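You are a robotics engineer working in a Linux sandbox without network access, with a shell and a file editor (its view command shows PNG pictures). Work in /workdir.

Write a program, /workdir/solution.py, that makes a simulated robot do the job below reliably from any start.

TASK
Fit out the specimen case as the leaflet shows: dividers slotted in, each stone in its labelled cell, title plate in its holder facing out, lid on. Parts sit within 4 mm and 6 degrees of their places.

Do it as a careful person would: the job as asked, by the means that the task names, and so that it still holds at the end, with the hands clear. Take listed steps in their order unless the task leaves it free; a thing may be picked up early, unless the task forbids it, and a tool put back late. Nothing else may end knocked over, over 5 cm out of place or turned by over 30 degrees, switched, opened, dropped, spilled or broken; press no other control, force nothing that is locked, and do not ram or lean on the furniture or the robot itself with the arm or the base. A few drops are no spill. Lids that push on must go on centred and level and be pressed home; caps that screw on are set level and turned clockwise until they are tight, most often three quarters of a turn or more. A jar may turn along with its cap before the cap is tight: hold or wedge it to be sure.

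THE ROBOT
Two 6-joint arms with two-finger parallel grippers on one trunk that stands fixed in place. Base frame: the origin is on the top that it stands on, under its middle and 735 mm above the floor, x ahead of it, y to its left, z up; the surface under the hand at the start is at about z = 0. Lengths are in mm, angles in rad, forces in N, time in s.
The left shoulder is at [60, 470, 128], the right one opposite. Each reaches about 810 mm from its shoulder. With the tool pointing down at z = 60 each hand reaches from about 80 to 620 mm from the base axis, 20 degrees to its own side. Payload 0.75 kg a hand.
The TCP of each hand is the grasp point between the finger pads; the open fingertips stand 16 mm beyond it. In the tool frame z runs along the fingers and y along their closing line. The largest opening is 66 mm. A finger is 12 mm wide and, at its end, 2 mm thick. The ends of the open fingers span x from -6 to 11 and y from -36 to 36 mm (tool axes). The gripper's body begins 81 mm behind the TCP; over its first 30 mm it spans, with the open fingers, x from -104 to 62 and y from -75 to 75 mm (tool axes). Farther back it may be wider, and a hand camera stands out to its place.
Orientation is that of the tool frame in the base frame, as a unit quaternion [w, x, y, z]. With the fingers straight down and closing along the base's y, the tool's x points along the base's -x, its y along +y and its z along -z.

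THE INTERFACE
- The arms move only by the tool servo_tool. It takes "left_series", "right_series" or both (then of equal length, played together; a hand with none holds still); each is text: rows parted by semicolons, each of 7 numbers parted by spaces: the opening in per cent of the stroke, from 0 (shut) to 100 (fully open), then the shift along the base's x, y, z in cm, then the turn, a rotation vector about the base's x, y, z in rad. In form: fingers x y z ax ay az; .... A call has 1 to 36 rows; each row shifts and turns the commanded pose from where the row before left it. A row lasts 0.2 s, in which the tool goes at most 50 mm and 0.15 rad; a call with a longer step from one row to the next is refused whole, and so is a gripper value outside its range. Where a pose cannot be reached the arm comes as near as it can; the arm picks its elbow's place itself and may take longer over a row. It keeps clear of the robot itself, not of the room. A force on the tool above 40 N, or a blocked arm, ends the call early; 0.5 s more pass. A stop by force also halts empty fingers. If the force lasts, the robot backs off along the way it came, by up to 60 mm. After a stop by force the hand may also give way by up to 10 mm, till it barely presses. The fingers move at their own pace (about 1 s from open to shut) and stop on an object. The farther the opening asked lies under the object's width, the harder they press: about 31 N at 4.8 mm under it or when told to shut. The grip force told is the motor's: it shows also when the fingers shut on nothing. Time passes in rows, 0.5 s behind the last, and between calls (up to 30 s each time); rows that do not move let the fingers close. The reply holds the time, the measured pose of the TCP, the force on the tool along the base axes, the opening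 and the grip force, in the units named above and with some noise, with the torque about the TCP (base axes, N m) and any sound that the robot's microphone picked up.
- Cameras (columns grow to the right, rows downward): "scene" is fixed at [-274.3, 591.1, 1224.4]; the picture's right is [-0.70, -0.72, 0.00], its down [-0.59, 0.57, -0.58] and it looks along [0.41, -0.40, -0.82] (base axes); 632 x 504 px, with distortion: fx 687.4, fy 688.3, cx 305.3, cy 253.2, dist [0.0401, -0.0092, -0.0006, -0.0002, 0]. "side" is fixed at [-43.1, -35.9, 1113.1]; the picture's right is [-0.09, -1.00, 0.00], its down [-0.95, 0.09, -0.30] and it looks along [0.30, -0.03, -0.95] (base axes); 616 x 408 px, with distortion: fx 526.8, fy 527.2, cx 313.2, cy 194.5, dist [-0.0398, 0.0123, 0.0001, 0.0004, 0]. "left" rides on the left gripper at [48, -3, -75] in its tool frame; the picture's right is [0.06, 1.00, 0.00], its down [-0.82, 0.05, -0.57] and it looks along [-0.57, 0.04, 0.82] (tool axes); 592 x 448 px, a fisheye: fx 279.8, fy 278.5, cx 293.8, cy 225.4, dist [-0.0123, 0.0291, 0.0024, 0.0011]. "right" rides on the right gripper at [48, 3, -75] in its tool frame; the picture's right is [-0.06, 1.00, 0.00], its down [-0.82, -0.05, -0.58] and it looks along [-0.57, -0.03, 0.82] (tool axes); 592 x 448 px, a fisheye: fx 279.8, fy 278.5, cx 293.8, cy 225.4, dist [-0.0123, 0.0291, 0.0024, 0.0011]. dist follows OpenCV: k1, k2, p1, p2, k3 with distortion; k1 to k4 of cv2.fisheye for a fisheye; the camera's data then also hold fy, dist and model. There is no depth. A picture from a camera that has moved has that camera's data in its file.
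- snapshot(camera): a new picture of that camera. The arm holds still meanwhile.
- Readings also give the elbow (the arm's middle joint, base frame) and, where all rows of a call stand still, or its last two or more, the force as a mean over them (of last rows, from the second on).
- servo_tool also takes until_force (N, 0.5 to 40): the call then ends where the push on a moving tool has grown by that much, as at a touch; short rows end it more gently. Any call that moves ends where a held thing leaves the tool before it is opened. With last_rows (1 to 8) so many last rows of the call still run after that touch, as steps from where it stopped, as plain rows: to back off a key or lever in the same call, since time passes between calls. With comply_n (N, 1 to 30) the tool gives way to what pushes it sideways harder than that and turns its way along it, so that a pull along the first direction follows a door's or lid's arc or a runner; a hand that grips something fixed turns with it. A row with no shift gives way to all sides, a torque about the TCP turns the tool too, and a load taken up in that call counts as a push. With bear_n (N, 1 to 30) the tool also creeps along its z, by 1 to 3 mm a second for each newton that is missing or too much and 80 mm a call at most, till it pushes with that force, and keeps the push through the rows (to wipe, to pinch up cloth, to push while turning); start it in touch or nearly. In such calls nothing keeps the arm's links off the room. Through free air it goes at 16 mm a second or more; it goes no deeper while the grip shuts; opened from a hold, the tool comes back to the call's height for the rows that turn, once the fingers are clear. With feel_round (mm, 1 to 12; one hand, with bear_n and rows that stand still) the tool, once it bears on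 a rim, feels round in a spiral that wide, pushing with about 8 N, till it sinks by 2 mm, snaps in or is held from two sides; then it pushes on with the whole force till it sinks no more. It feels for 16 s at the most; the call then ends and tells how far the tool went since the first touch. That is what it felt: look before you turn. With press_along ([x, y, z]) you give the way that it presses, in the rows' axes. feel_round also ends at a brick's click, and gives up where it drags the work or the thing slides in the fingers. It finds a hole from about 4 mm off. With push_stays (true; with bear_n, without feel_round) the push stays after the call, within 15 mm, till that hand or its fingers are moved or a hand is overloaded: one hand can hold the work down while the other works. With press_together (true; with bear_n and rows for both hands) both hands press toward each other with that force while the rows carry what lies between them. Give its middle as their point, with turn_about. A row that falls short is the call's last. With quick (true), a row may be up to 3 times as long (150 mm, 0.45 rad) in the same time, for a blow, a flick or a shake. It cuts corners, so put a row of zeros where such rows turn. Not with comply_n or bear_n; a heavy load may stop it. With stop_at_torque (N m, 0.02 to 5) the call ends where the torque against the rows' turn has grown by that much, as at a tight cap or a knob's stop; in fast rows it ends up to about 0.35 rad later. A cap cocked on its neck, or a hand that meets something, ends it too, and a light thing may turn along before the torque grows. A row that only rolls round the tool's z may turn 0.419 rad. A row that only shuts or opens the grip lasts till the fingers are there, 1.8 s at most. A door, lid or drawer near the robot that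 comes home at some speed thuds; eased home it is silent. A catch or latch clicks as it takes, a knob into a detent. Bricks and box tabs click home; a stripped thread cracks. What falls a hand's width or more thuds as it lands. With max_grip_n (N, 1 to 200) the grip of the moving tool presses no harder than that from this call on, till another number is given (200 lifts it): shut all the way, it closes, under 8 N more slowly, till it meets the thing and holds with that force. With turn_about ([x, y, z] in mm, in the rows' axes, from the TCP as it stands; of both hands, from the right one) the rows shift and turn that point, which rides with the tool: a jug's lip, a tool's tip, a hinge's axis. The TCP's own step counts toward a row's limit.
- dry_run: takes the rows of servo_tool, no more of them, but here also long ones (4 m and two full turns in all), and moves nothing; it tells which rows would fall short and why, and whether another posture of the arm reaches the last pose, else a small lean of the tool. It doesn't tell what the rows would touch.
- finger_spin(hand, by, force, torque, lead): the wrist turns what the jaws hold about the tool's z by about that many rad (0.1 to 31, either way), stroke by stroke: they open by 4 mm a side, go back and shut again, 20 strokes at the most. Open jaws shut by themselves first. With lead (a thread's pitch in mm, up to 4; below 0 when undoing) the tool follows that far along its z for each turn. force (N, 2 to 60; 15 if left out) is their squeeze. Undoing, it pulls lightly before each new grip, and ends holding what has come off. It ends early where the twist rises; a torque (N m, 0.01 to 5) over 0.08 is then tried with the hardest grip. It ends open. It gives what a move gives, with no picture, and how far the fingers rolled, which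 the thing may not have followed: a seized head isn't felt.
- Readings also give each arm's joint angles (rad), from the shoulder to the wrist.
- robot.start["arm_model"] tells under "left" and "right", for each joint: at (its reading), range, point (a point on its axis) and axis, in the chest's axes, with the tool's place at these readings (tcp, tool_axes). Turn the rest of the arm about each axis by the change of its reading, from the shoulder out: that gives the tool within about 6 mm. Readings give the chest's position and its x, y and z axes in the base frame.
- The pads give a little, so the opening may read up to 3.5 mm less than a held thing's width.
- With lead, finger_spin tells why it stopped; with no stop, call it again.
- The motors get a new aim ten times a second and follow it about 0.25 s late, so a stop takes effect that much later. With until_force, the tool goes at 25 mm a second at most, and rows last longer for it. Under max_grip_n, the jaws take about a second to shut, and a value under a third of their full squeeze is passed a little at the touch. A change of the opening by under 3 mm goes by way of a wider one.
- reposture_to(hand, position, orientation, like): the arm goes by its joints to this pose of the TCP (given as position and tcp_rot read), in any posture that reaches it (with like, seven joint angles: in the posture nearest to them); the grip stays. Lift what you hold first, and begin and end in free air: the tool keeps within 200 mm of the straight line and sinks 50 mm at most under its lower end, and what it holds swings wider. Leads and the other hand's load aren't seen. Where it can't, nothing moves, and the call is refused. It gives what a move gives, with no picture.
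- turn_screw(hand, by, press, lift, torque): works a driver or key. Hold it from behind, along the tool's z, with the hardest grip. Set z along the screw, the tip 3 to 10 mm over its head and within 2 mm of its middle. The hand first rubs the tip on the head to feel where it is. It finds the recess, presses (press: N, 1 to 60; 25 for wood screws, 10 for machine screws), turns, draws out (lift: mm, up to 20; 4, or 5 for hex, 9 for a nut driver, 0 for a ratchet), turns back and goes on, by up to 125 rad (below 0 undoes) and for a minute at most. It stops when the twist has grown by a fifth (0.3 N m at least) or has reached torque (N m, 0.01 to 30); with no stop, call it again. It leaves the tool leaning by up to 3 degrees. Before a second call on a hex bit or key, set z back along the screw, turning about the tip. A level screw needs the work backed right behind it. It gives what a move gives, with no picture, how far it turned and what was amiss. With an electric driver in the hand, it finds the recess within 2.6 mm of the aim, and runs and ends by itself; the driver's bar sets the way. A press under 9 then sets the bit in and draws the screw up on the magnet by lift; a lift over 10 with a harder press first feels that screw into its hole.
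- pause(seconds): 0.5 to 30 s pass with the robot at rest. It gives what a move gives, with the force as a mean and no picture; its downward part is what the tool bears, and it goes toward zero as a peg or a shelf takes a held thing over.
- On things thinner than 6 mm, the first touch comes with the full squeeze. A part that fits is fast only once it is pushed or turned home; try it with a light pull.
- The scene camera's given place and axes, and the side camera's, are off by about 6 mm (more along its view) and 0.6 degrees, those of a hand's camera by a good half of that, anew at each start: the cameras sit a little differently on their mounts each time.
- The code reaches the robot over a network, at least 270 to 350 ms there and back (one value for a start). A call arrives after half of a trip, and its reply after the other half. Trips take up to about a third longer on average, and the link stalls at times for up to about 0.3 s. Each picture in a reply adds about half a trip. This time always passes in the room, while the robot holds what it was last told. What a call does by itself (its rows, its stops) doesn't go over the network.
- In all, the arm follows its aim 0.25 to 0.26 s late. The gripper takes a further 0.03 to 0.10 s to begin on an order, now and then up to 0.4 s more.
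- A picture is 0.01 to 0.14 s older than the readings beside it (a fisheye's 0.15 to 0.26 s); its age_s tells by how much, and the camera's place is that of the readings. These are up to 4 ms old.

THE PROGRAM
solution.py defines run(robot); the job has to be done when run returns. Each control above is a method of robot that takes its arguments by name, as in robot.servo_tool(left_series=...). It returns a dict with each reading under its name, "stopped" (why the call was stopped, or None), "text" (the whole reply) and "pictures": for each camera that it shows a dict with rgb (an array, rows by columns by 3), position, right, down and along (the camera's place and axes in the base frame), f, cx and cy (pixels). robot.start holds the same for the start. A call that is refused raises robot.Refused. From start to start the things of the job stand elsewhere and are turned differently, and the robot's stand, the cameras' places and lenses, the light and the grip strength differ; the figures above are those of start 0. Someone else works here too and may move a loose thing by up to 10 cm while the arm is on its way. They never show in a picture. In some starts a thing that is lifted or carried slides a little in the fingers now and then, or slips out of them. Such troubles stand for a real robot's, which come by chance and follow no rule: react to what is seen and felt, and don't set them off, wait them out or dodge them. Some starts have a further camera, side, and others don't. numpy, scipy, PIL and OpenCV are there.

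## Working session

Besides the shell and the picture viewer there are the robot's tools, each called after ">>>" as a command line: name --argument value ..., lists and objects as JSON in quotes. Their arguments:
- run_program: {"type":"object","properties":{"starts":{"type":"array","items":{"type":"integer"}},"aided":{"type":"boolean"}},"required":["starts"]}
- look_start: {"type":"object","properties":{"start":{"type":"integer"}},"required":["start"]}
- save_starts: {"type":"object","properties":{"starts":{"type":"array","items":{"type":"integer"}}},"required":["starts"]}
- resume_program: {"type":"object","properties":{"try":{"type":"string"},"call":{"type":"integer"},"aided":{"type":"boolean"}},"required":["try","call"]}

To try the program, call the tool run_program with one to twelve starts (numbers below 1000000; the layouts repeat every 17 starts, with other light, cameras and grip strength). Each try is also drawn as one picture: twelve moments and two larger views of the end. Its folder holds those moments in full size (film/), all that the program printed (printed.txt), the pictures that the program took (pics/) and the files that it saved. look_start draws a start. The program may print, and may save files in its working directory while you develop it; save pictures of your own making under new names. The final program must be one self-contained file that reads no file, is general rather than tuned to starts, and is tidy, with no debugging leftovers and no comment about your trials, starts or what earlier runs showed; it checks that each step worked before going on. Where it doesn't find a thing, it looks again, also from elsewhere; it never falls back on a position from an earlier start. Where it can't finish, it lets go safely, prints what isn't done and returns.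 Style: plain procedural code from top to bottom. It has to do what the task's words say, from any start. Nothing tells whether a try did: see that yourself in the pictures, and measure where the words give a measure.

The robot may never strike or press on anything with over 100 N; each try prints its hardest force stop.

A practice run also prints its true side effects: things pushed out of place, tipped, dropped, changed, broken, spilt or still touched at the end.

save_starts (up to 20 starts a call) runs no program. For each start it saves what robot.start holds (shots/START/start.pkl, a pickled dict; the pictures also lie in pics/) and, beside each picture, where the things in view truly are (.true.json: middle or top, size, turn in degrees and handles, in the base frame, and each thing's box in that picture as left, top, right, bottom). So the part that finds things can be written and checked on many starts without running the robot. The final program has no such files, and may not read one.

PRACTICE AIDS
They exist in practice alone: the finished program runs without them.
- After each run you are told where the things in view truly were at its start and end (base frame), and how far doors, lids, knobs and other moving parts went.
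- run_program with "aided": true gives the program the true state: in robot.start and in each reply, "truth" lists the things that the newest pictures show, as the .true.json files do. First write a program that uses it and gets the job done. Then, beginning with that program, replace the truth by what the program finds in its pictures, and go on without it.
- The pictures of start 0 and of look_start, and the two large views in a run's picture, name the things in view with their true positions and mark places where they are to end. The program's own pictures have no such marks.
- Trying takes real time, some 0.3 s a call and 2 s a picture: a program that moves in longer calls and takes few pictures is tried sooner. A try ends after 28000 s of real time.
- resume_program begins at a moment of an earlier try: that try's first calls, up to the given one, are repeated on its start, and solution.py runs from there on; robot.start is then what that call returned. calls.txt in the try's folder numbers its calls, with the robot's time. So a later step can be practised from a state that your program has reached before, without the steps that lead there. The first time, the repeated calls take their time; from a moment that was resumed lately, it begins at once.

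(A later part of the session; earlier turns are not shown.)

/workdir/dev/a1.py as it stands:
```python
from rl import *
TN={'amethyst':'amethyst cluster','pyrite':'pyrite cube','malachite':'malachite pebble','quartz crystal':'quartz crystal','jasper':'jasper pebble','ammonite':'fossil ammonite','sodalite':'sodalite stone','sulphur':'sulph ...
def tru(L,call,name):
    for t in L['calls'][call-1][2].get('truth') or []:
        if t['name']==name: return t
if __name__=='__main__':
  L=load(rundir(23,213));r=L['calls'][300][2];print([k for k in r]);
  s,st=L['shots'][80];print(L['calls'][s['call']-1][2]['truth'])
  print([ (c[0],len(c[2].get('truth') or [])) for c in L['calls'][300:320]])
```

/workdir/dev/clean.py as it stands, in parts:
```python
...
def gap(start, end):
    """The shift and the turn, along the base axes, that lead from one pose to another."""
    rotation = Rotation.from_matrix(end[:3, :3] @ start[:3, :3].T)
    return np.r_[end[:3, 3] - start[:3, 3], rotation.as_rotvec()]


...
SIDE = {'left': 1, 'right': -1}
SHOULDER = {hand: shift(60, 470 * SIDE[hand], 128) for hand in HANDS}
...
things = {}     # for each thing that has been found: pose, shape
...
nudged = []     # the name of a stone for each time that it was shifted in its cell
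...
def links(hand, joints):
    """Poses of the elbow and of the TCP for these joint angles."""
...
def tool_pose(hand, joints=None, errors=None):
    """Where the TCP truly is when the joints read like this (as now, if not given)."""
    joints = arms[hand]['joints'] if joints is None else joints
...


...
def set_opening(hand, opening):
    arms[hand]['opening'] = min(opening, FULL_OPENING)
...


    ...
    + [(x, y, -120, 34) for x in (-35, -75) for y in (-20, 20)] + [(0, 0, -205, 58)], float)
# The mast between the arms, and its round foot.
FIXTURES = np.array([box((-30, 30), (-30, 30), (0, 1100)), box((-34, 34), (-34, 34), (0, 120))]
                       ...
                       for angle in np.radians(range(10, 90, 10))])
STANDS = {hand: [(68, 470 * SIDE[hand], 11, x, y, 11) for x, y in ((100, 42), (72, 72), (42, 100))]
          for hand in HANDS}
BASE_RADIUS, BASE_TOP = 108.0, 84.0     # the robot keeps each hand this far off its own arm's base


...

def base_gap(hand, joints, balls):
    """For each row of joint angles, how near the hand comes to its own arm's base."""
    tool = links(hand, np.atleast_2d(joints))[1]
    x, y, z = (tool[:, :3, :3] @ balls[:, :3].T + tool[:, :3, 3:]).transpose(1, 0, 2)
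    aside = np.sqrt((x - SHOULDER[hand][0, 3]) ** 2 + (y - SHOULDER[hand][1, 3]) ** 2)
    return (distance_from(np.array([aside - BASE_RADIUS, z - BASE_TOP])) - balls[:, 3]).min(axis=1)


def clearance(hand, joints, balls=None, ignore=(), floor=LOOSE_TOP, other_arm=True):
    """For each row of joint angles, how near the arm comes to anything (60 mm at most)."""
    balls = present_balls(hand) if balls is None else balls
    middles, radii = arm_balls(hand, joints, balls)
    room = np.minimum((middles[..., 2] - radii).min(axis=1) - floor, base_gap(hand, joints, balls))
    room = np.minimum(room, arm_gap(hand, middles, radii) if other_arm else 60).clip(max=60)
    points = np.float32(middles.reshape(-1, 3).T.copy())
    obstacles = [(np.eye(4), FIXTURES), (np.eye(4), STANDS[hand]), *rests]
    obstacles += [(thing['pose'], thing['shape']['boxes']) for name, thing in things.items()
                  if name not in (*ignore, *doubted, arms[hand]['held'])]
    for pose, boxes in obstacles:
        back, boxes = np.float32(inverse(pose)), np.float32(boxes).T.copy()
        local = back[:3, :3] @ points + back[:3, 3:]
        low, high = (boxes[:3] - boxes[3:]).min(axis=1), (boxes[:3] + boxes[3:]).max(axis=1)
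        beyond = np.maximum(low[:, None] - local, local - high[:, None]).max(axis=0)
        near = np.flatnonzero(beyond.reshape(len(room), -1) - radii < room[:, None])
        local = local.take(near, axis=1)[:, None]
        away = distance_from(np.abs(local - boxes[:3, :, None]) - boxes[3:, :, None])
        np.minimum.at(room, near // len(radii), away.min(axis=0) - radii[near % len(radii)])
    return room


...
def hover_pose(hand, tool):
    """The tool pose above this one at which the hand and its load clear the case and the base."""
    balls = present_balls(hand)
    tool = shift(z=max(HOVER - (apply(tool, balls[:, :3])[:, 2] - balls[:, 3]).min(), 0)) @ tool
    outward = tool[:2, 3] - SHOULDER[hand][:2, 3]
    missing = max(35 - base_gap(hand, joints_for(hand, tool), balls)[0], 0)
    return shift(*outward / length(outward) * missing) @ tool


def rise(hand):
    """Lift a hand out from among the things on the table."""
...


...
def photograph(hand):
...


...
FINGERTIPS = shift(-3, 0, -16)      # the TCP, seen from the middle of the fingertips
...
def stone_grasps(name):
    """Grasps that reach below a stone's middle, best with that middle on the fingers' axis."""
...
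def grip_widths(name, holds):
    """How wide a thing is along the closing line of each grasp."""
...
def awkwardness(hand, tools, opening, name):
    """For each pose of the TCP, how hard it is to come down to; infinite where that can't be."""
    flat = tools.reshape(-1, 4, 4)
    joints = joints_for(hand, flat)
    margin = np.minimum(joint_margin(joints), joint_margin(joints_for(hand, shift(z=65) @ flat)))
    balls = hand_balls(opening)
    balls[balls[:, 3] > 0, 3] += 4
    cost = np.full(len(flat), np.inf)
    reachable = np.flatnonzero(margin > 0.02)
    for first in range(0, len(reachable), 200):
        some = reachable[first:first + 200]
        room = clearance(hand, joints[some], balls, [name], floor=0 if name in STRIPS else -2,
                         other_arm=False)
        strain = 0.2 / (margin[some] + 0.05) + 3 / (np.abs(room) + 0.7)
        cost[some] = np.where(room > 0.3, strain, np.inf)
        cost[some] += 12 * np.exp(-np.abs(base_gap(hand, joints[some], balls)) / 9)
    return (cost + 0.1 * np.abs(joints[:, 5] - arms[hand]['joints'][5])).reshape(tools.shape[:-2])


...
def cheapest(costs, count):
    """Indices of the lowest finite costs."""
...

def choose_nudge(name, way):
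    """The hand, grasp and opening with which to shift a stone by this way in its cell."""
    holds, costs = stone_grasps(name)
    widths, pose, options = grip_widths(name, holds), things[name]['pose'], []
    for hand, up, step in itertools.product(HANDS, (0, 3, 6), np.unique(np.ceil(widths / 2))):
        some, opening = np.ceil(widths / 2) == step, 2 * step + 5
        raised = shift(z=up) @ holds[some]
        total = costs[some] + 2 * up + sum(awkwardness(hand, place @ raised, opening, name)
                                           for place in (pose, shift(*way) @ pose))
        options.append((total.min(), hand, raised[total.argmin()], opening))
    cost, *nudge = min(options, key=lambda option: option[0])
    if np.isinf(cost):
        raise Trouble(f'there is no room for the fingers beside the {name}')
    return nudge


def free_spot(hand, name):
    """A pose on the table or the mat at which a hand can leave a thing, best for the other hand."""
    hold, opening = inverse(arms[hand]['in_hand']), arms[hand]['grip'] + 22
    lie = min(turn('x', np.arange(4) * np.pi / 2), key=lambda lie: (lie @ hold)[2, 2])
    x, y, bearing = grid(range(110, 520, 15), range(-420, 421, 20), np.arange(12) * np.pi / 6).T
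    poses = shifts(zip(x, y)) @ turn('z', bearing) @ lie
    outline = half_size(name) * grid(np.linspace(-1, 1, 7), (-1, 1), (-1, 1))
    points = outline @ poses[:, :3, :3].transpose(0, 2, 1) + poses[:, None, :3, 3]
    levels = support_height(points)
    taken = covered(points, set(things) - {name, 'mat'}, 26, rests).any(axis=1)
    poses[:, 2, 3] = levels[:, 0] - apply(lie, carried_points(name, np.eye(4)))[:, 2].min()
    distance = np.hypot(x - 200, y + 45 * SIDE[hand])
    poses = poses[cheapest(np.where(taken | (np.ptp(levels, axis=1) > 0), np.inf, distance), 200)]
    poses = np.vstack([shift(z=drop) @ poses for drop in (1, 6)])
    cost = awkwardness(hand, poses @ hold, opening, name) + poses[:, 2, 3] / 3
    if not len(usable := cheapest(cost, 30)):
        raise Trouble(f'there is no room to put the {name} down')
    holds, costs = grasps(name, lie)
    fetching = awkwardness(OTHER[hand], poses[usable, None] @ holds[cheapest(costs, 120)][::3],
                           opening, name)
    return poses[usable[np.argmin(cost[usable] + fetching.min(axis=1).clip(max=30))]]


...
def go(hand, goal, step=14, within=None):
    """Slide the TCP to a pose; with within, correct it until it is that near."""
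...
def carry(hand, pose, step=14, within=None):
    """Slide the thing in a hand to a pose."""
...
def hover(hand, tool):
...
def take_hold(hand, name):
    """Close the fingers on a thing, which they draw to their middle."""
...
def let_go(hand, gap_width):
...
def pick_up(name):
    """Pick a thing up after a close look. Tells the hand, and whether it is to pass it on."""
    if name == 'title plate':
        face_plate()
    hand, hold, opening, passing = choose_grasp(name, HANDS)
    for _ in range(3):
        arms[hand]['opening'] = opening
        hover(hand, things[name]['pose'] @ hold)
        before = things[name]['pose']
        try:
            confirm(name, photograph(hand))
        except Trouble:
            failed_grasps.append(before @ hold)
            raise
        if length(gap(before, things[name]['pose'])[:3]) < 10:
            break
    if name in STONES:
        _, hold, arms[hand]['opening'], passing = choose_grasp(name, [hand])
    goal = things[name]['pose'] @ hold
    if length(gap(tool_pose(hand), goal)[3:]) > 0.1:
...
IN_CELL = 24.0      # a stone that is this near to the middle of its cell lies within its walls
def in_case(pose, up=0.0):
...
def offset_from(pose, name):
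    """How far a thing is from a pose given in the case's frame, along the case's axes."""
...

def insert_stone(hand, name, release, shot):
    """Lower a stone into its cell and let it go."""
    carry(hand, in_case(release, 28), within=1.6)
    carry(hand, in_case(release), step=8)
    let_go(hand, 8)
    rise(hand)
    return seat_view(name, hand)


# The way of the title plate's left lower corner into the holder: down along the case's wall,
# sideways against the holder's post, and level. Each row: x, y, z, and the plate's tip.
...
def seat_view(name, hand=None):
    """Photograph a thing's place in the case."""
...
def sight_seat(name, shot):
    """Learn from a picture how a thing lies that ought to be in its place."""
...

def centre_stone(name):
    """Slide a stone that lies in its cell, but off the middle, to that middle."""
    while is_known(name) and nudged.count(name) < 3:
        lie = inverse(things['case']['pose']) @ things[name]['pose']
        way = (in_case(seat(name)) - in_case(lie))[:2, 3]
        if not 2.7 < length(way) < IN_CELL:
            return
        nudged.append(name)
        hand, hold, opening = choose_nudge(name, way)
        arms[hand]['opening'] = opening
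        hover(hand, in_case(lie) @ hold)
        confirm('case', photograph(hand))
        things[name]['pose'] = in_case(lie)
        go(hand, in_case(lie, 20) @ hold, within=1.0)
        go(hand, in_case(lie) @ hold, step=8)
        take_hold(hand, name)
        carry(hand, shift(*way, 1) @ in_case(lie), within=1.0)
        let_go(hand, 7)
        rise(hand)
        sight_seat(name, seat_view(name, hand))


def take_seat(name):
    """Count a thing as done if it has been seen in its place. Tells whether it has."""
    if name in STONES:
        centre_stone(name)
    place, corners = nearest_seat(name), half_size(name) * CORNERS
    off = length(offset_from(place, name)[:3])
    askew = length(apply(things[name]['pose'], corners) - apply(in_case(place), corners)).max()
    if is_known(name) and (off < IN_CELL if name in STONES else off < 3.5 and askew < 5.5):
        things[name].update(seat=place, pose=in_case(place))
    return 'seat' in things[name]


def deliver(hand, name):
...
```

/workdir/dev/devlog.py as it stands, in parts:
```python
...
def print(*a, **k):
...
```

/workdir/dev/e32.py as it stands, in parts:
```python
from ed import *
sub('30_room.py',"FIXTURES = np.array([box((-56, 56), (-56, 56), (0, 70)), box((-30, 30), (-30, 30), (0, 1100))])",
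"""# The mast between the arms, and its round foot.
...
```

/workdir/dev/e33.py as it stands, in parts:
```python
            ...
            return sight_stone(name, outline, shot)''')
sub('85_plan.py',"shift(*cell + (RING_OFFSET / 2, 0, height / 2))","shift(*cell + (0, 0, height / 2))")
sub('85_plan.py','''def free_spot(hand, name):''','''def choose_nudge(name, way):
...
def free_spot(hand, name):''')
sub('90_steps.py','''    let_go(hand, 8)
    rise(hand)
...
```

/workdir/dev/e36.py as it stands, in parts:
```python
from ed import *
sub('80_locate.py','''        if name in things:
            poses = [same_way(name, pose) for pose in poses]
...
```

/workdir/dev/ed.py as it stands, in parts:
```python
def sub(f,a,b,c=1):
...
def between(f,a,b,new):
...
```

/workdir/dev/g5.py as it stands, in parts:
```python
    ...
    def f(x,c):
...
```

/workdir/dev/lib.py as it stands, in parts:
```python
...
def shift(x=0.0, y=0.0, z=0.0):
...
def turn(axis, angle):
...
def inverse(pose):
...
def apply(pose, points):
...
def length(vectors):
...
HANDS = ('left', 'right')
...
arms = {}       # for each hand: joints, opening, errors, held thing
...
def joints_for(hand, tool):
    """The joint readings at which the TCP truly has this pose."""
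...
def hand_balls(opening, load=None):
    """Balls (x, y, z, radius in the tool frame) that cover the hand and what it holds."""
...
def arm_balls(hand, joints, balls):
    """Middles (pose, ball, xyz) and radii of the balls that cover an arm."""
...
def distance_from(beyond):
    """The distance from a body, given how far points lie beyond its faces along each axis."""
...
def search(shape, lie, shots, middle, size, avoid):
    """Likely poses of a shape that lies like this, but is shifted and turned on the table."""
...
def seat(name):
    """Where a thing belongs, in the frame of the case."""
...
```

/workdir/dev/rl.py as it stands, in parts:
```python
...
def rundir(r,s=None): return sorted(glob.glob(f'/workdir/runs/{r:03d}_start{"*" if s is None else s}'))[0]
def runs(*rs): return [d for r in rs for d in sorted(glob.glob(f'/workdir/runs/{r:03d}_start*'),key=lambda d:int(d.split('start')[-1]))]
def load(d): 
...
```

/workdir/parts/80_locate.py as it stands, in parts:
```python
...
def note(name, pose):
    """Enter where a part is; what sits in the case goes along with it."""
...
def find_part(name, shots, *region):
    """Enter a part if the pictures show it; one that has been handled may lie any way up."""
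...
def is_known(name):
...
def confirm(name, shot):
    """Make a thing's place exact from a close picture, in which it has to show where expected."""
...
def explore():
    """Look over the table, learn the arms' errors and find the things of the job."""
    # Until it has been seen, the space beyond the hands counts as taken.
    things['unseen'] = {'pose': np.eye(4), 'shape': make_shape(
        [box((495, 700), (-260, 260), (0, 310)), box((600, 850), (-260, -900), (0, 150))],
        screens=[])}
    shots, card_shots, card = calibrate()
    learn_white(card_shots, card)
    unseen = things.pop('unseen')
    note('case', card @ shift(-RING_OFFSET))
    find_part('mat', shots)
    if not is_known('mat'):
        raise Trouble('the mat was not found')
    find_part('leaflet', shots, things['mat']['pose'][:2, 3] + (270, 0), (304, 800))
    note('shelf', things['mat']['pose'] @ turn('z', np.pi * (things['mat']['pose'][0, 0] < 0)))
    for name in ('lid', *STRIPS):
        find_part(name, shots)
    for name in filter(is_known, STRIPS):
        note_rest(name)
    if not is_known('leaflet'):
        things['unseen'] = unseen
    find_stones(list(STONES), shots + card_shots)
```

```bash
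cd /workdir/dev; cat > b8.py <<'EOF'
from rl import *
import re,collections
R=pickle.load(open(rundir(25,210)+'/dry.pkl','rb'))
print(collections.Counter(re.sub(r'[\d.]+','#',r[3])[:110] for r in R).most_common(8))
print([r[3] for r in R if 'body' in r[3]][:2])
for h in HANDS: arms[h]={'errors':np.zeros(18),'held':None,'opening':66}
EOF
python b8.py
```

```text
[('every row is in reach', 277), ('right hand would fall short: row #, #, #, #, #, #, #, #, #, #, #, #, # (row #: joint # at its end (# is at the', 66), ('left hand would fall short: row #, #, #, #, #, #, #, #, #, #, #, #, # (row #: joint # at its end (# is at the ', 54), ('left hand would fall short: row #, #, #, #, #, #, #, #, #, #, #, #, # (row #: the arm would meet the other arm', 13), ("right hand would fall short: row # (row #: the arm would meet the robot's body; short by # mm and # rad; no cl", 12), ("left hand would fall short: row #, # (row #: the arm would meet the robot's body; short by # mm and # rad; no ", 10), ("right hand would fall short: row #, # (row #: the arm would meet the robot's body; short by # mm and # rad; no", 10), ("left hand would fall short: row #, #, # (row #: the arm would meet the robot's body; short by # mm and # rad; ", 9)]
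["left hand would fall short: row 12, 13 (row 12: the arm would meet the robot's body; short by 4.0 mm and 0.0 rad; no clear posture reaches the last pose from here; it does with the tool turned by [-0.262, -0.07, 0.017] rad about the base axes)", "left hand would fall short: row 12, 13 (row 12: the arm would meet the robot's body; short by 4.0 mm and 0.0 rad; no clear posture reaches the last pose from here)"]
```

```bash
cd /workdir/dev; cat >> b8.py <<'EOF'
import sys
ok=[];bad=[]
for h,op,way,t in R:
    if t.startswith('every'): ok+=[(h,op,way[-1])];continue
    m=re.search(r"\(row (\d+): the arm would meet the robot's body; short by ([\d.]+)",t)
    first=int(re.search(r'row (\d+)',t)[1])
    if m and first>2 and int(m[1])==first: ok.append((h,op,way[first-1]));bad.append((h,op,way[first],float(m[2])))
print(len(ok),len(bad))
def feat(h,op,tool):
    balls=hand_balls(op);mid,rad=arm_balls(h,joints_for(h,tool),balls);mid=mid[0]
    d=np.hypot(mid[:,0],mid[:,1])-rad;k=d.argmin()
    return d,mid,rad
for tag,S in (('ok',ok),('bad',bad)):
    D=np.array([feat(*s[:3])[0].min() for s in S]);print(tag,np.percentile(D,(0,5,25,50,75,95,100)).round())
for s in bad[:70]:
    d,mid,rad=feat(*s[:3]);k=d.argmin();kk=np.where(rad>0,d,999).argmin()
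    print(s[0][0],s[3],round(d[k]),mid[k].round(),rad[k],'| body',round(d[kk]),mid[kk].round(),apply(inverse(s[2]),mid[kk]).round())
pickle.dump((ok,bad),open('b8.pkl','wb'))
EOF
python b8.py | tail -n +3
```

```text
356 79
ok [20. 23. 34. 44. 55. 74. 90.]
bad [22. 25. 32. 38. 42. 50. 56.]
l 4.0 29 [12. 27. 81.] 0.0 | body 35 [ 43.  49. 125.] [   0.   50. -104.]
l 4.0 33 [ 1. 33. 93.] 0.0 | body 41 [ 25.  71. 167.] [ -75.  -20. -120.]
l 5.0 29 [-27.  52. 113.] 30.0 | body 29 [-27.  52. 113.] [   0.   50. -104.]
l 3.0 55 [46. 30. 70.] 0.0 | body 67 [74. 61. 73.] [ -0.  31. -68.]
l 8.0 39 [30. 25. 74.] 0.0 | body 50 [69. 36. 82.] [  0. -41. -68.]
l 5.0 48 [47. 12. 86.] 0.0 | body 58 [ 70.  52. 117.] [  -0.   50. -104.]
l 6.0 32 [17. 27. 83.] 0.0 | body 39 [ 41.  55. 126.] [   0.  -50. -104.]
l 4.0 41 [39. 13. 88.] 0.0 | body 52 [76. 25. 88.] [  0.  39. -68.]
l 7.0 47 [47.  1. 87.] 0.0 | body 56 [ 77. -38. 113.] [   0.  -50. -104.]
l 4.0 40 [ 28. -28.  72.] 0.0 | body 43 [ 61.   9. 118.] [ 50.   0. -88.]
l 7.0 31 [20. 23. 86.] 0.0 | body 39 [57. 35. 88.] [ -0. -43. -68.]
l 5.0 47 [23. 40. 77.] 0.0 | body 51 [ 66.  18. 124.] [ 50.   0. -88.]
l 6.0 47 [30. 37. 82.] 0.0 | body 56 [63. 56. 75.] [  0. -33. -68.]
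l 3.0 41 [36. 20. 77.] 0.0 | body 44 [ -1.  62. 122.] [ 50.  -0. -88.]
l 4.0 38 [20. 33. 88.] 0.0 | body 39 [ 58.  37. 129.] [  -0.  -50. -104.]
l 4.0 41 [32. 26. 83.] 0.0 | body 44 [ 74.   1. 110.] [  -0.  -50. -104.]
l 6.0 38 [38.  4. 89.] 0.0 | body 46 [ 71.  28. 127.] [   0.   50. -104.]
l 8.0 26 [-12.  55. 127.] 30.0 | body 26 [-12.  55. 127.] [  -0.  -50. -104.]
l 4.0 27 [ 30.  52. 139.] 34.0 | body 27 [ 30.  52. 139.] [ -35.  -20. -120.]
l 5.0 35 [ 21.  65. 164.] 34.0 | body 35 [ 21.  65. 164.] [ -75.  -20. -120.]
l 6.0 43 [30. 30. 90.] 0.0 | body 52 [ 45.  69. 127.] [   0.   50. -104.]
l 8.0 37 [ 44.  51. 121.] 30.0 | body 37 [ 44.  51. 121.] [   0.  -50. -104.]
l 6.0 43 [43. -4. 73.] 0.0 | body 55 [82. -8. 84.] [ -0. -35. -68.]
l 4.0 40 [-13.  69. 117.] 30.0 | body 40 [-13.  69. 117.] [   0.  -50. -104.]
l 5.0 40 [-31.  67. 167.] 34.0 | body 40 [-31.  67. 167.] [ -75.  -20. -120.]
l 7.0 30 [ 52.  29. 117.] 30.0 | body 30 [ 52.  29. 117.] [  -0.  -50. -104.]
l 6.0 26 [ 55.   8. 119.] 30.0 | body 26 [ 55.   8. 119.] [  -0.  -50. -104.]
l 6.0 38 [36. 11. 85.] 0.0 | body 48 [69. 32. 80.] [  0.  42. -68.]
l 4.0 25 [ 83. -10. 230.] 58.0 | body 25 [ 83. -10. 230.] [   0.   -0. -205.]
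l 4.0 41 [-9. 69. 76.] 28.0 | body 41 [-9. 69. 76.] [  0. -38. -68.]
l 7.0 56 [36. 43. 21.] 0.0 | body 71 [91. 39. 79.] [ -0. -33. -68.]
l 4.0 45 [25. 38. 70.] 0.0 | body 56 [ 70.  23. 117.] [ 50.   0. -88.]
l 7.0 37 [ -1.  67. 109.] 30.0 | body 37 [ -1.  67. 109.] [   0.  -50. -104.]
l 6.0 29 [ 55.  21. 112.] 30.0 | body 29 [ 55.  21. 112.] [  -0.  -50. -104.]
l 6.0 40 [ 55.  43. 127.] 30.0 | body 40 [ 55.  43. 127.] [   0.   50. -104.]
l 4.0 33 [33. -4. 90.] 0.0 | body 35 [ 49.  43. 121.] [  -0.  -50. -104.]
l 6.0 38 [10. 37. 89.] 0.0 | body 44 [ 43.  60. 127.] [   0.  -50. -104.]
l 6.0 33 [-46.  42. 118.] 30.0 | body 33 [-46.  42. 118.] [  -0.  -50. -104.]
l 5.0 31 [  2.  65. 163.] 34.0 | body 31 [  2.  65. 163.] [ -75.  -20. -120.]
r 5.0 37 [ 28. -25.  84.] 0.0 | body 44 [ 49. -55. 125.] [   0.  -50. -104.]
r 5.0 47 [ 23. -41.  82.] 0.0 | body 56 [ 49. -68.  73.] [  0.  34. -68.]
r 3.0 41 [ 11. -40.  71.] 0.0 | body 49 [ 64. -18. 118.] [ 50.  -0. -88.]
r 5.0 39 [ 20. -34.  70.] 0.0 | body 48 [-21. -62. 116.] [ 50.  -0. -88.]
r 5.0 25 [ 53. -15. 124.] 30.0 | body 25 [ 53. -15. 124.] [   0.   50. -104.]
r 5.0 33 [-45. -44. 105.] 30.0 | body 33 [-45. -44. 105.] [   0.   50. -104.]
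r 6.0 50 [ 35. -36.  76.] 0.0 | body 57 [ 75.   3. 123.] [ 50.   0. -88.]
r 6.0 37 [ 32. -19.  74.] 0.0 | body 49 [ 70. -32.  85.] [ -0.  43. -68.]
r 5.0 32 [ 37.  34. 116.] 18.0 | body 32 [ 37.  34. 116.] [ 50.  -0. -88.]
r 4.0 46 [46. -7. 77.] 0.0 | body 59 [ 83. -24.  81.] [ -0. -42. -68.]
r 5.0 41 [ 14. -39.  83.] 0.0 | body 42 [ 60. -41. 114.] [   0.   50. -104.]
r 7.0 26 [ 13. -58. 168.] 34.0 | body 26 [ 13. -58. 168.] [ -75.  -20. -120.]
r 7.0 33 [ 42. -47. 116.] 30.0 | body 33 [ 42. -47. 116.] [  -0.   50. -104.]
r 7.0 45 [ 43. -11.  77.] 0.0 | body 57 [ 84. -14.  87.] [ -0.  31. -68.]
r 4.0 27 [ 55. -24. 161.] 34.0 | body 27 [ 55. -24. 161.] [ -75.   20. -120.]
r 7.0 37 [-25. -67. 160.] 34.0 | body 37 [-25. -67. 160.] [ -75.   20. -120.]
r 5.0 37 [ 24. -28.  73.] 0.0 | body 46 [ 42. -61.  90.] [ -0.  38. -68.]
r 4.0 43 [43. -7. 83.] 0.0 | body 54 [82. -7. 82.] [ -0.  36. -68.]
r 6.0 40 [ 35. -19.  70.] 0.0 | body 42 [ 10. -59. 116.] [ 50.  -0. -88.]
r 4.0 37 [ 30. -22.  72.] 0.0 | body 42 [ -4. -59. 117.] [ 50.  -0. -88.]
r 7.0 22 [ 52.   0. 116.] 30.0 | body 22 [ 52.   0. 116.] [  -0.  -50. -104.]
r 5.0 29 [ 45. -14. 119.] 18.0 | body 29 [ 45. -14. 119.] [ 50.   0. -88.]
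r 3.0 43 [ 57.  24. 114.] 18.0 | body 43 [ 57.  24. 114.] [ 50.   0. -88.]
r 3.0 42 [41. -7. 86.] 0.0 | body 52 [ 79. -17.  88.] [  0.  37. -68.]
r 8.0 39 [ 35. -17.  74.] 0.0 | body 52 [ 72. -34.  82.] [ -0.  43. -68.]
r 5.0 50 [ 48. -13.  75.] 0.0 | body 63 [ 88. -25.  77.] [ -0. -43. -68.]
r 7.0 43 [43. -0. 90.] 0.0 | body 46 [ 60. -47. 116.] [   0.  -50. -104.]
r 8.0 26 [ 55.   5. 103.] 30.0 | body 26 [ 55.   5. 103.] [   0.   50. -104.]
r 7.0 35 [ 31. -16.  71.] 0.0 | body 38 [ 96.   0. 229.] [  -0.    0. -205.]
r 5.0 44 [43. -5. 87.] 0.0 | body 54 [82. -4. 81.] [ -0.  38. -68.]
r 5.0 42 [ 16. -38.  76.] 0.0 | body 45 [ 62. -12. 123.] [ 50.  -0. -88.]
```

```bash
cd /workdir/dev; cat > b9.py <<'EOF'
from rl import *
import itertools
for h in HANDS: arms[h]={'errors':np.zeros(18),'held':None,'opening':66}
ok,bad=pickle.load(open('b8.pkl','rb'))
def F(S):
    out=[]
    for s in S:
        b=hand_balls(s[1]);p=apply(s[2],b[:,:3]);out.append(np.c_[np.hypot(p[:,0],p[:,1]),p[:,2],b[:,3]])
    return np.array(out)
O,B=F(ok),F(bad);short=np.array([s[3] for s in bad])
def g(X,R1,Z1,R2):
    return np.minimum((distance_from(np.array([X[...,0]-R1,X[...,1]-Z1]))-X[...,2]).min(1),(X[...,0]-R2-X[...,2]).min(1))
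res=[]
for R1,Z1,R2 in itertools.product(range(44,66,2),range(60,140,4),range(26,50,2)):
    gb=g(B,R1,Z1,R2)+short-4;res.append((int((gb>0).sum()),int((g(O,R1,Z1,R2)<=0).sum()),R1,Z1,R2))
for k in (0,1,2,4,8): print(sorted(r for r in res if r[0]==k)[:3])
EOF
OMP_NUM_THREADS=1 python b9.py; awk '$1>=280 && $1<=290' ../runs/024_start212/diag.txt | cut -c1-200;  awk '$1>=330 && $1<=354' ../runs/024_start213/diag.txt | cut -c1-200; awk '$1>=382 && $1<=440' ../runs/024_start218/diag.txt | cut -c1-200
```

```text
[(0, 183, 62, 64, 26), (0, 185, 62, 64, 28), (0, 186, 64, 60, 26)]
[(1, 174, 62, 60, 26), (1, 177, 62, 60, 28), (1, 182, 62, 60, 30)]
[(2, 164, 54, 84, 26), (2, 166, 54, 84, 28), (2, 168, 54, 88, 26)]
[(4, 164, 60, 64, 26), (4, 166, 60, 64, 28), (4, 168, 56, 76, 26)]
[(8, 141, 52, 80, 26), (8, 143, 52, 80, 28), (8, 143, 58, 64, 26)]
 280   at grasp [-1.1 -0.6  1.  -0.   0.1  0.3]
 281   grip right quartz crystal 42.7 41.7
 282 beside mast quartz crystal right 9.0 [ 13. -71.  14.]
 284   [284] right hand out of reach, approached as far as the arm can: row 5 (row 5: the arm would meet the robot's body; short by 10.0 mm and 0.0 rad)
 285   [285] right hand out of reach, approached as far as the arm can: row 1 (row 1: the arm would meet the robot's body; short by 12.0 mm and 0.017 rad)
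 286   [286] right hand out of reach, approached as far as the arm can: row 1 (row 1: the arm would meet the robot's body; short by 12.0 mm and 0.017 rad)
 287   [287] right hand out of reach, approached as far as the arm can: row 1 (row 1: the arm would meet the robot's body; short by 13.0 mm and 0.017 rad)
 287 miss [ 1.2 -0.8 36.4  0.  -0.   0. ]
 330   grip right quartz crystal 24.5 21.6
 331 beside mast quartz crystal right 8.0 [ 24. -70.  14.]
 333   [333] right hand out of reach, approached as far as the arm can: row 6 (row 6: the arm would meet the robot's body; short by 11.0 mm and 0.0 rad)
 336 miss [ 6.8  0.  -5.3 -0.  -0.  -0. ]
 352   quartz crystal 0.5 next 8.0/0.0 [ 31. -70.  10.]
 352   off middle [-433.1  -24.1]
 352   seat True 434.2 440.3 [-433.1  -24.1  -19.1   -0.1   -0.1  -22.1]
 352   options [(9.7, 'left', 48, False), (11.4, 'right', 48, False), (11.8, 'left', 48, True), (11.3, 'right', 48, True), (8.8, 'left', 45, False), (8.3, 'right', 45, False), (10.9, 'left', 45, True)
 353 quartz crystal: the right arm has no free way
 353   off middle [-433.1  -24.1]
 353   seat True 434.2 440.3 [-433.1  -24.1  -19.1   -0.1   -0.1  -22.1]
 353   options [(9.5, 'left', 48, False), (11.4, 'right', 48, False), (11.7, 'left', 48, True), (11.3, 'right', 48, True), (8.7, 'left', 45, False), (8.3, 'right', 45, False), (10.8, 'left', 45, True)
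 354 quartz crystal: the right arm has no free way
 354   off middle [-433.1  -24.1]
 354   seat True 434.2 440.3 [-433.1  -24.1  -19.1   -0.1   -0.1  -22.1]
 354   options [(9.5, 'left', 48, False), (11.4, 'right', 48, False), (11.7, 'left', 48, True), (11.3, 'right', 48, True), (8.7, 'left', 45, False), (8.3, 'right', 45, False), (10.8, 'left', 45, True)
 382 beside mast quartz crystal right 5.0 [ 49. -58.  14.]
 384 miss [-0.8 -0.6  0.2 -0.   0.  -0. ]
 386   [386] stopped: stopped in row 2 (right hand): the arm was blocked (arm near the robot's body); the commanded pose is now the measured one
 386 test the right hand was stopped on its way up
 387   [387] right hand out of reach, approached as far as the arm can: row 2 (row 2: the arm would meet the robot's body; short by 10.0 mm and 0.0 rad)
 387   off middle [-429.7   37. ]
 387   seat True 431.5 442.7 [-429.7   37.    -9.9   -1.5   35.9    5.1]
 387   options [(9.8, 'right', 53, False), (12.7, 'left', 53, True), (12.5, 'right', 53, True), (6.8, 'right', 45, False), (4.7, 'right', 34, False)]
 388   [388] right hand out of reach, approached as far as the arm can: row 1 (row 1: the arm would meet the robot's body; short by 16.0 mm and 0.017 rad)
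 389   confirm quartz crystal None
 389 quartz crystal: the quartz crystal is not where it was
 390   [390] right hand out of reach, approached as far as the arm can: row 1 (row 1: the arm would meet the robot's body; short by 11.0 mm and 0.017 rad)
 391   [391] right hand out of reach, approached as far as the arm can: row 1 (row 1: the arm would meet the robot's body; short by 10.0 mm and 0.052 rad)
 396   [396] right hand out of reach, approached as far as the arm can: row 3 (row 3: the arm would meet the robot's body; short by 9.0 mm and 0.0 rad)
 408   quartz crystal 1.6 next 8.0/0.0 [ 38. -61.  10.]
 408   off middle [-439.8   34.4]
 408   seat True 441.6 443.2 [-439.8   34.4  -20.    -0.    -0.1    7.9]
 408   options [(17.1, 'right', 50, False), (18.1, 'left', 50, True), (16.4, 'right', 50, True), (11.5, 'right', 39, False), (15.2, 'right', 39, True)]
 410   confirm quartz crystal 8.6
 410 quartz crystal: the quartz crystal is not where it was
 424   quartz crystal 1.6 next 8.0/0.0 [ 38. -59.  10.]
 424   off middle [-439.6   36. ]
 424   seat True 441.5 443.1 [-439.6   36.   -20.    -0.    -0.1   -7. ]
 424   options [(16.9, 'right', 52, False), (20.6, 'left', 52, True), (15.2, 'right', 52, True), (17.3, 'right', 47, False), (15.6, 'right', 47, True), (37.4, 'right', 36, False)]
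 426   confirm quartz crystal 3.2
 426   crystal 0.69
 426   options [(16.3, 'right', 53, False), (16.9, 'right', 53, True), (20.4, 'right', 45, False), (19.7, 'right', 45, True)]
 429   at grasp [-0.6  0.2  0.3  0.1  0.2  0. ]
 430   grip right quartz crystal 37.6 21.6
 431   [431] right hand out of reach, approached as far as the arm can: row 1 (row 1: the arm would meet the robot's body; short by 4.0 mm and 0.0 rad)
 432   [432] right hand out of reach, approached as far as the arm can: row 1 (row 1: the arm would meet the robot's body; short by 16.0 mm and 0.017 rad)
 434   confirm case 0.0 [ 0.   0.  -0.  -0.  -0.1  0. ]
 434 quartz crystal: the case is not where it was
 435   [435] right hand out of reach, approached as far as the arm can: row 1 (row 1: the arm would meet the robot's body; short by 7.0 mm and 0.017 rad)
```

```bash
cd /workdir/dev; cat > c1.py <<'EOF'
from a1 import *
import re,sys
def truecase(L,call):
    t=tru(L,call,'specimen case');R=turn('z',np.radians(t['yaw']+90));return shift(*t['centre'][:2],19.4)@R@shift(3.1)
E={};out=[]
for d in runs(int(sys.argv[1])):
    L=load(d);name=None;line={}
    for l in open(d+'/diag.txt'):
        c=int(l[:4]) if l[:4].strip().isdigit() else 0
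        if m:=re.search(r'in case (.*) [\d.]+$',l): name=m[1]
        if (m:=re.search(r'off middle \[(.*)\]',l)) and name:
            e=np.array(m[1].split(),float)
            if length(e)>24: continue
            t=None
            for cc in (c,c-1):
                if name in TN and tru(L,cc,TN[name]) and tru(L,cc,'specimen case'):
                    t=apply(inverse(truecase(L,cc)),np.array(tru(L,cc,TN[name])['centre']))[:2]-seat(name)[:2,3];E.setdefault(name,[]).append(e-t);break
            line.setdefault(name,[]).append('%.1f(%s)'%(length(e),'%.1f'%length(t) if t is not None else '?'))
        if m:=re.search(r'nudge (left|right) (\S+) (\S+) \[(.*)\]',l): line[name].append('N[c%s z%s]'%(m[2],m[4].split()[2]))
        if 'test offset' in l: pass
        if name in line and ('did not close' in l or 'slipped' in l) and name in l: line[name].append('FAIL')
    for n,v in line.items():
        if len(v)>1: print(d[-3:],n,' '.join(v))
        else: out.append(v[0])
print(out)
for n,e in E.items(): print(n,np.mean(e,0).round(1),np.std(e,0).round(1),length(np.array(e)).max().round(1))
EOF
OMP_NUM_THREADS=1 python c1.py 24
```

```text
210 amethyst 3.6(2.3) N[c12.4 z-1.6] 2.2(3.6)
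210 quartz crystal 5.3(5.1) N[c7.2 z-2.6] 0.9(1.3)
210 rose quartz 8.2(8.2) N[c19.5 z2.] 2.6(1.4)
210 fossil urchin 5.2(?) N[c19.6 z2.8] FAIL 3.6(?) N[c14.3 z-0.2] FAIL 4.2(?) N[c18.7 z2.8] FAIL
210 carnelian 2.9(?) N[c8.8 z-2.9] 0.7(?)
212 pyrite 4.7(1.3) N[c7.1 z-4.] 0.1(2.9)
212 sulphur 4.7(5.5) N[c12.6 z-1.3] 1.5(1.5)
212 obsidian 7.3(7.2) N[c22.4 z5.8] FAIL 19.7(16.1) N[c7.1 z-3.2] 18.2(17.7) N[cinf z-6.2]
212 fossil urchin 4.9(?) N[c20.3 z2.8] FAIL 5.0(?) N[c22.4 z5.8] FAIL 2.1(?)
212 carnelian 6.0(?) N[c9.5 z-2.9] 0.8(?)
213 amethyst 5.2(6.3) N[c11.8 z-1.6] 1.3(3.1)
213 pyrite 3.6(3.1) N[c8.4 z-4.] 0.4(2.1)
213 malachite 3.8(4.4) N[c19.1 z3.1] 1.4(1.0)
213 sulphur 5.3(4.9) N[c7.1 z-4.3] 1.8(2.1)
213 rose quartz 3.3(3.1) N[c6.1 z-4.] 2.2(2.1)
214 amethyst 2.8(2.0) N[c3.8 z-7.6] 2.2(2.0)
214 quartz crystal 3.6(3.3) N[c4.3 z-5.6] 3.6(3.3) N[c4.3 z-5.6] 3.6(3.3) N[c4.3 z-5.6]
214 jasper 8.3(8.4) N[c13.6 z-0.4] 2.0(2.2)
214 sodalite 3.4(4.0) N[c2.7 z-7.] 0.5(1.0)
214 obsidian 5.2(6.0) N[c4.8 z-6.2] 2.2(1.3)
215 pyrite 3.3(3.1) N[c3.4 z-7.] 2.0(1.0)
215 jasper 3.5(3.7) N[c9.6 z-0.4] 0.8(1.0)
215 ammonite 4.9(4.2) N[c18.3 z4.5] 0.9(1.0)
218 pyrite 5.0(4.4) N[c14.1 z-1.] 0.8(1.1)
218 malachite 7.4(6.3) N[c39.8 z6.1] FAIL 7.9(7.0) N[c39.5 z6.1] FAIL 14.2(14.1) N[cinf z-5.9]
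218 quartz crystal 3.4(2.9) N[c6.9 z-2.6] 1.2(1.1)
218 jasper 5.9(6.1) N[c3.0 z-6.4] 1.6(0.9)
218 sodalite 4.5(3.5) N[c10.8 z-1.] 1.0(1.0)
218 sulphur 3.1(2.9) N[c6.7 z-4.3] 2.8(1.9) N[c5.7 z-4.3] 3.3(4.0) N[c4.1 z-7.3]
218 obsidian 2.9(3.7) N[c12.6 z-0.2] 1.7(1.5)
218 rose quartz 3.1(3.0) N[c7.2 z-4.] 1.8(1.5)
218 fossil urchin 4.5(?) N[c11.0 z-0.2] FAIL 5.6(?) N[c19.0 z2.8] FAIL 7.9(?) N[c25.0 z5.8] FAIL
218 carnelian 3.1(?) N[c10.7 z0.1] 0.5(?)
['2.3(1.9)', '1.0(1.9)', '0.9(0.4)', '1.0(1.4)', '1.0(0.1)', '1.8(0.9)', '1.7(0.9)', '1.2(2.3)', '0.7(1.1)', '0.6(0.1)', '0.8(0.1)', '0.8(0.9)', '2.5(2.3)', '0.9(1.0)', '0.4(1.1)', '0.9(0.1)', '1.1(1.3)', '0.9(?)', '1.5(?)', '1.9(1.5)', '1.3(2.0)', '1.4(1.3)', '1.3(1.0)', '0.8(1.1)', '1.7(0.1)', '1.0(1.0)', '1.8(2.2)', '0.5(0.9)', '1.9(1.3)', '0.6(0.9)', '1.1(1.3)', '1.7(?)', '1.3(?)', '1.6(2.2)', '2.0(0.9)']
amethyst [-0.6 -0.2] [1.4 0.6] 2.3
pyrite [0.8 0.2] [1.3 1.2] 3.3
malachite [ 0.  -0.6] [0.4 0.4] 1.2
quartz crystal [-0.  -0.2] [0.3 0.4] 0.8
ammonite [ 0.5 -0.4] [0.4 0.5] 1.2
sodalite [ 0.  -0.9] [0.5 0.5] 1.9
sulphur [ 0.3 -0.4] [0.5 0.5] 1.0
obsidian [ 0.1 -0.3] [0.8 1.1] 3.6
rose quartz [-0.4 -0.4] [0.7 0.5] 1.6
jasper [ 0.6 -0.8] [0.5 0.6] 2.4
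```

```bash
cd /workdir/dev; grep -n "base_gap\|BASE_RADIUS\|BASE_TOP" ../parts/*.py; cat > e37.py <<'EOF'
from ed import *
between('30_room.py',"# The mast between the arms","STANDS =",'''# The mast between the arms, with its collar and its foot.
FIXTURES = np.array([(0, 0, top / 2, radius * np.cos(angle), radius * np.sin(angle), top / 2)
                     for radius, top in ((30, 1100), (36, 120), (52, 58))
                     for angle in np.radians(range(15, 90, 15))])
''')
sub('30_room.py',"BASE_RADIUS, BASE_TOP = 108.0, 84.0     # the robot keeps each hand this far off its own arm's base\n",
'''# The robot keeps a hand out of upright drums (x, y, radius, top) round its arm's base and the mast.
DRUMS = {hand: np.array([(60, 470 * SIDE[hand], 108, 84), (0, 0, 52, 88), (0, 0, 33, 1100)])
         for hand in HANDS}
''')
between('30_room.py',"def base_gap(","def clearance(",'''def drum_gaps(hand, joints, balls):
    """For each of its drums and each row of joint angles, how near the hand comes to it."""
    tool = links(hand, np.atleast_2d(joints))[1]
    x, y, z = (tool[:, :3, :3] @ balls[:, :3].T + tool[:, :3, 3:]).transpose(1, 0, 2)
    beyond = [np.array([np.sqrt((x - drum_x) ** 2 + (y - drum_y) ** 2) - radius, z - top])
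              for drum_x, drum_y, radius, top in DRUMS[hand]]
    return np.array([(distance_from(faces) - balls[:, 3]).min(axis=1) for faces in beyond])


''')
sub('30_room.py',"    room = np.minimum((middles[..., 2] - radii).min(axis=1) - floor, base_gap(hand, joints, balls))\n",
"    room = (middles[..., 2] - radii).min(axis=1) - floor\n    room = np.minimum(room, drum_gaps(hand, joints, balls).min(axis=0))\n")
sub('30_room.py','''    outward = tool[:2, 3] - SHOULDER[hand][:2, 3]
    missing = max(35 - base_gap(hand, joints_for(hand, tool), balls)[0], 0)
    return shift(*outward / length(outward) * missing) @ tool
''','''    gaps = drum_gaps(hand, joints_for(hand, tool), balls)[:, 0]
    outward = tool[:2, 3] - DRUMS[hand][gaps.argmin(), :2]
    return shift(*outward / length(outward) * max(35 - gaps.min(), 0)) @ tool
''')
sub('30_room.py',"clear the case and the base.","clear the case and the drums.")
sub('85_plan.py',"        cost[some] += 12 * np.exp(-np.abs(base_gap(hand, joints[some], balls)) / 9)\n",
"        cost[some] += 12 * np.exp(-np.abs(drum_gaps(hand, joints[some], balls).min(axis=0)) / 9)\n")
between('85_plan.py',"def choose_nudge(","def free_spot(",'''def choose_nudge(name, way):
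    """The hand, grasp and opening with which to shift a stone in its cell; None if none fits."""
    holds, costs = stone_grasps(name)
    widths, pose, options = grip_widths(name, holds), things[name]['pose'], []
    # The fingertips have to get down to where the stone is widest; the urchin is a dome.
    spare = (-4 if name == 'fossil urchin' else 4.6) - (holds @ inverse(FINGERTIPS))[:, 2, 3]
    for hand, up, step in itertools.product(HANDS, (0, 3, 6), np.unique(np.ceil(widths / 2))):
        some, opening = (np.ceil(widths / 2) == step) & (spare >= up), 2 * step + 5
        raised = shift(z=up) @ holds[some]
        total = costs[some] + 2 * up + sum(awkwardness(hand, place @ raised, opening, name)
                                           for place in (pose, shift(*way) @ pose))
        options += [(total[best], hand, raised[best], opening) for best in cheapest(total, 1)]
    print('   nudge', *[(o[1], round(o[0], 1), o[3], (o[2] @ inverse(FINGERTIPS))[2, 3].round(1)) for o in sorted(options, key=lambda o: o[0])[:1]])
    return min(options, key=lambda option: option[0])[1:] if options else None


''')
sub('90_steps.py','''        hover(hand, things[name]['pose'] @ hold)
        before = things[name]['pose']
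        try:
            confirm''','''        before = things[name]['pose']
        try:
            hover(hand, before @ hold)
            confirm''')
between('90_steps.py',"def insert_stone(","# The way of the title",'''def leave_stone(hand, name):
    """Let go of a stone in its cell, rise, and photograph it."""
    arm = arms[hand]
    let_go(hand, 8)
    # Fingers that press against the walls of the cell would lift the case.
    for _ in range(4):
        if arm['width'] < arm['opening'] - 1.5:
            print('   wedged', arm['width'], arm['opening'])
            set_opening(hand, arm['width'] - 1)
            go(hand, shift(z=4) @ tool_pose(hand))
            let_go(hand, 8)
    rise(hand)
    return seat_view(name, hand)


def insert_stone(hand, name, release, shot):
    """Lower a stone into its cell and let it go."""
    carry(hand, in_case(release, 28), within=1.6)
    carry(hand, in_case(release), step=8, within=2.0)
    print('   at', (offset_from(release, name) * [1, 1, 1, 57, 57, 57]).round(1), release[2, 3] - seat(name)[2, 3])
    return leave_stone(hand, name)


''')
between('90_steps.py',"def centre_stone(","def take_seat(",'''def centre_stone(name):
    """Slide a stone that lies in its cell, but off the middle, to that middle if there is room."""
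    while is_known(name) and nudged.count(name) < 3:
        lie = inverse(things['case']['pose']) @ things[name]['pose']
        way = (in_case(seat(name)) - in_case(lie))[:2, 3]
        print('   off middle', (lie - seat(name))[:2, 3].round(1))
        if not (3 < length(way) < IN_CELL and (nudge := choose_nudge(name, way))):
            return
        nudged.append(name)
        hand, hold, arms[hand]['opening'] = nudge
        hover(hand, in_case(lie) @ hold)
        confirm('case', photograph(hand))
        things[name]['pose'] = in_case(lie)
        go(hand, in_case(lie, 20) @ hold, within=1.0)
        go(hand, in_case(lie) @ hold, step=8)
        print('   at nudge', (gap(in_case(lie) @ hold, tool_pose(hand)) * [1, 1, 1, 57, 57, 57]).round(1))
        take_hold(hand, name)
        carry(hand, shift(*way, 1) @ in_case(lie), within=1.0)
        sight_seat(name, leave_stone(hand, name))


'''.replace("        hand, hold, arms[hand]['opening'] = nudge\n","        hand, hold, opening = nudge\n        arms[hand]['opening'] = opening\n"))
sub('90_steps.py','''        things[name].update(seat=place, pose=in_case(place))
''','''        things[name].update(seat=place, pose=in_case(place))
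        if off > 4:
            print(f'{name}: it is left in its cell, {off:.1f} mm from the middle')
''')
between('80_locate.py',"    find_part('leaflet', shots","    note('shelf'",'''    find_part('leaflet', shots, things['mat']['pose'][:2, 3] + (240, 0), (160, 800))
''')
EOF
python e37.py; python build.py lib; awk 'length>100' clean.py; sed -n '/^def explore/,$p' ../parts/80_locate.py
```

```text
../parts/30_room.py:16:BASE_RADIUS, BASE_TOP = 108.0, 84.0     # the robot keeps each hand this far off its own arm's base
../parts/30_room.py:66:def base_gap(hand, joints, balls):
../parts/30_room.py:71:    return (distance_from(np.array([aside - BASE_RADIUS, z - BASE_TOP])) - balls[:, 3]).min(axis=1)
../parts/30_room.py:78:    room = np.minimum((middles[..., 2] - radii).min(axis=1) - floor, base_gap(hand, joints, balls))
../parts/30_room.py:178:    missing = max(35 - base_gap(hand, joints_for(hand, tool), balls)[0], 0)
../parts/85_plan.py:115:        cost[some] += 12 * np.exp(-np.abs(base_gap(hand, joints[some], balls)) / 9)
def explore():
    """Look over the table, learn the arms' errors and find the things of the job."""
    # Until it has been seen, the space beyond the hands counts as taken.
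    things['unseen'] = {'pose': np.eye(4), 'shape': make_shape(
        [box((495, 700), (-260, 260), (0, 310)), box((600, 850), (-260, -900), (0, 150))],
        screens=[])}
    shots, card_shots, card = calibrate()
    learn_white(card_shots, card)
    unseen = things.pop('unseen')
    note('case', card @ shift(-RING_OFFSET))
    find_part('mat', shots)
    if not is_known('mat'):
        raise Trouble('the mat was not found')
    find_part('leaflet', shots, things['mat']['pose'][:2, 3] + (240, 0), (160, 800))
    note('shelf', things['mat']['pose'] @ turn('z', np.pi * (things['mat']['pose'][0, 0] < 0)))
    for name in ('lid', *STRIPS):
        find_part(name, shots)
    for name in filter(is_known, STRIPS):
        note_rest(name)
    if not is_known('leaflet'):
        things['unseen'] = unseen
    find_stones(list(STONES), shots + card_shots)
```

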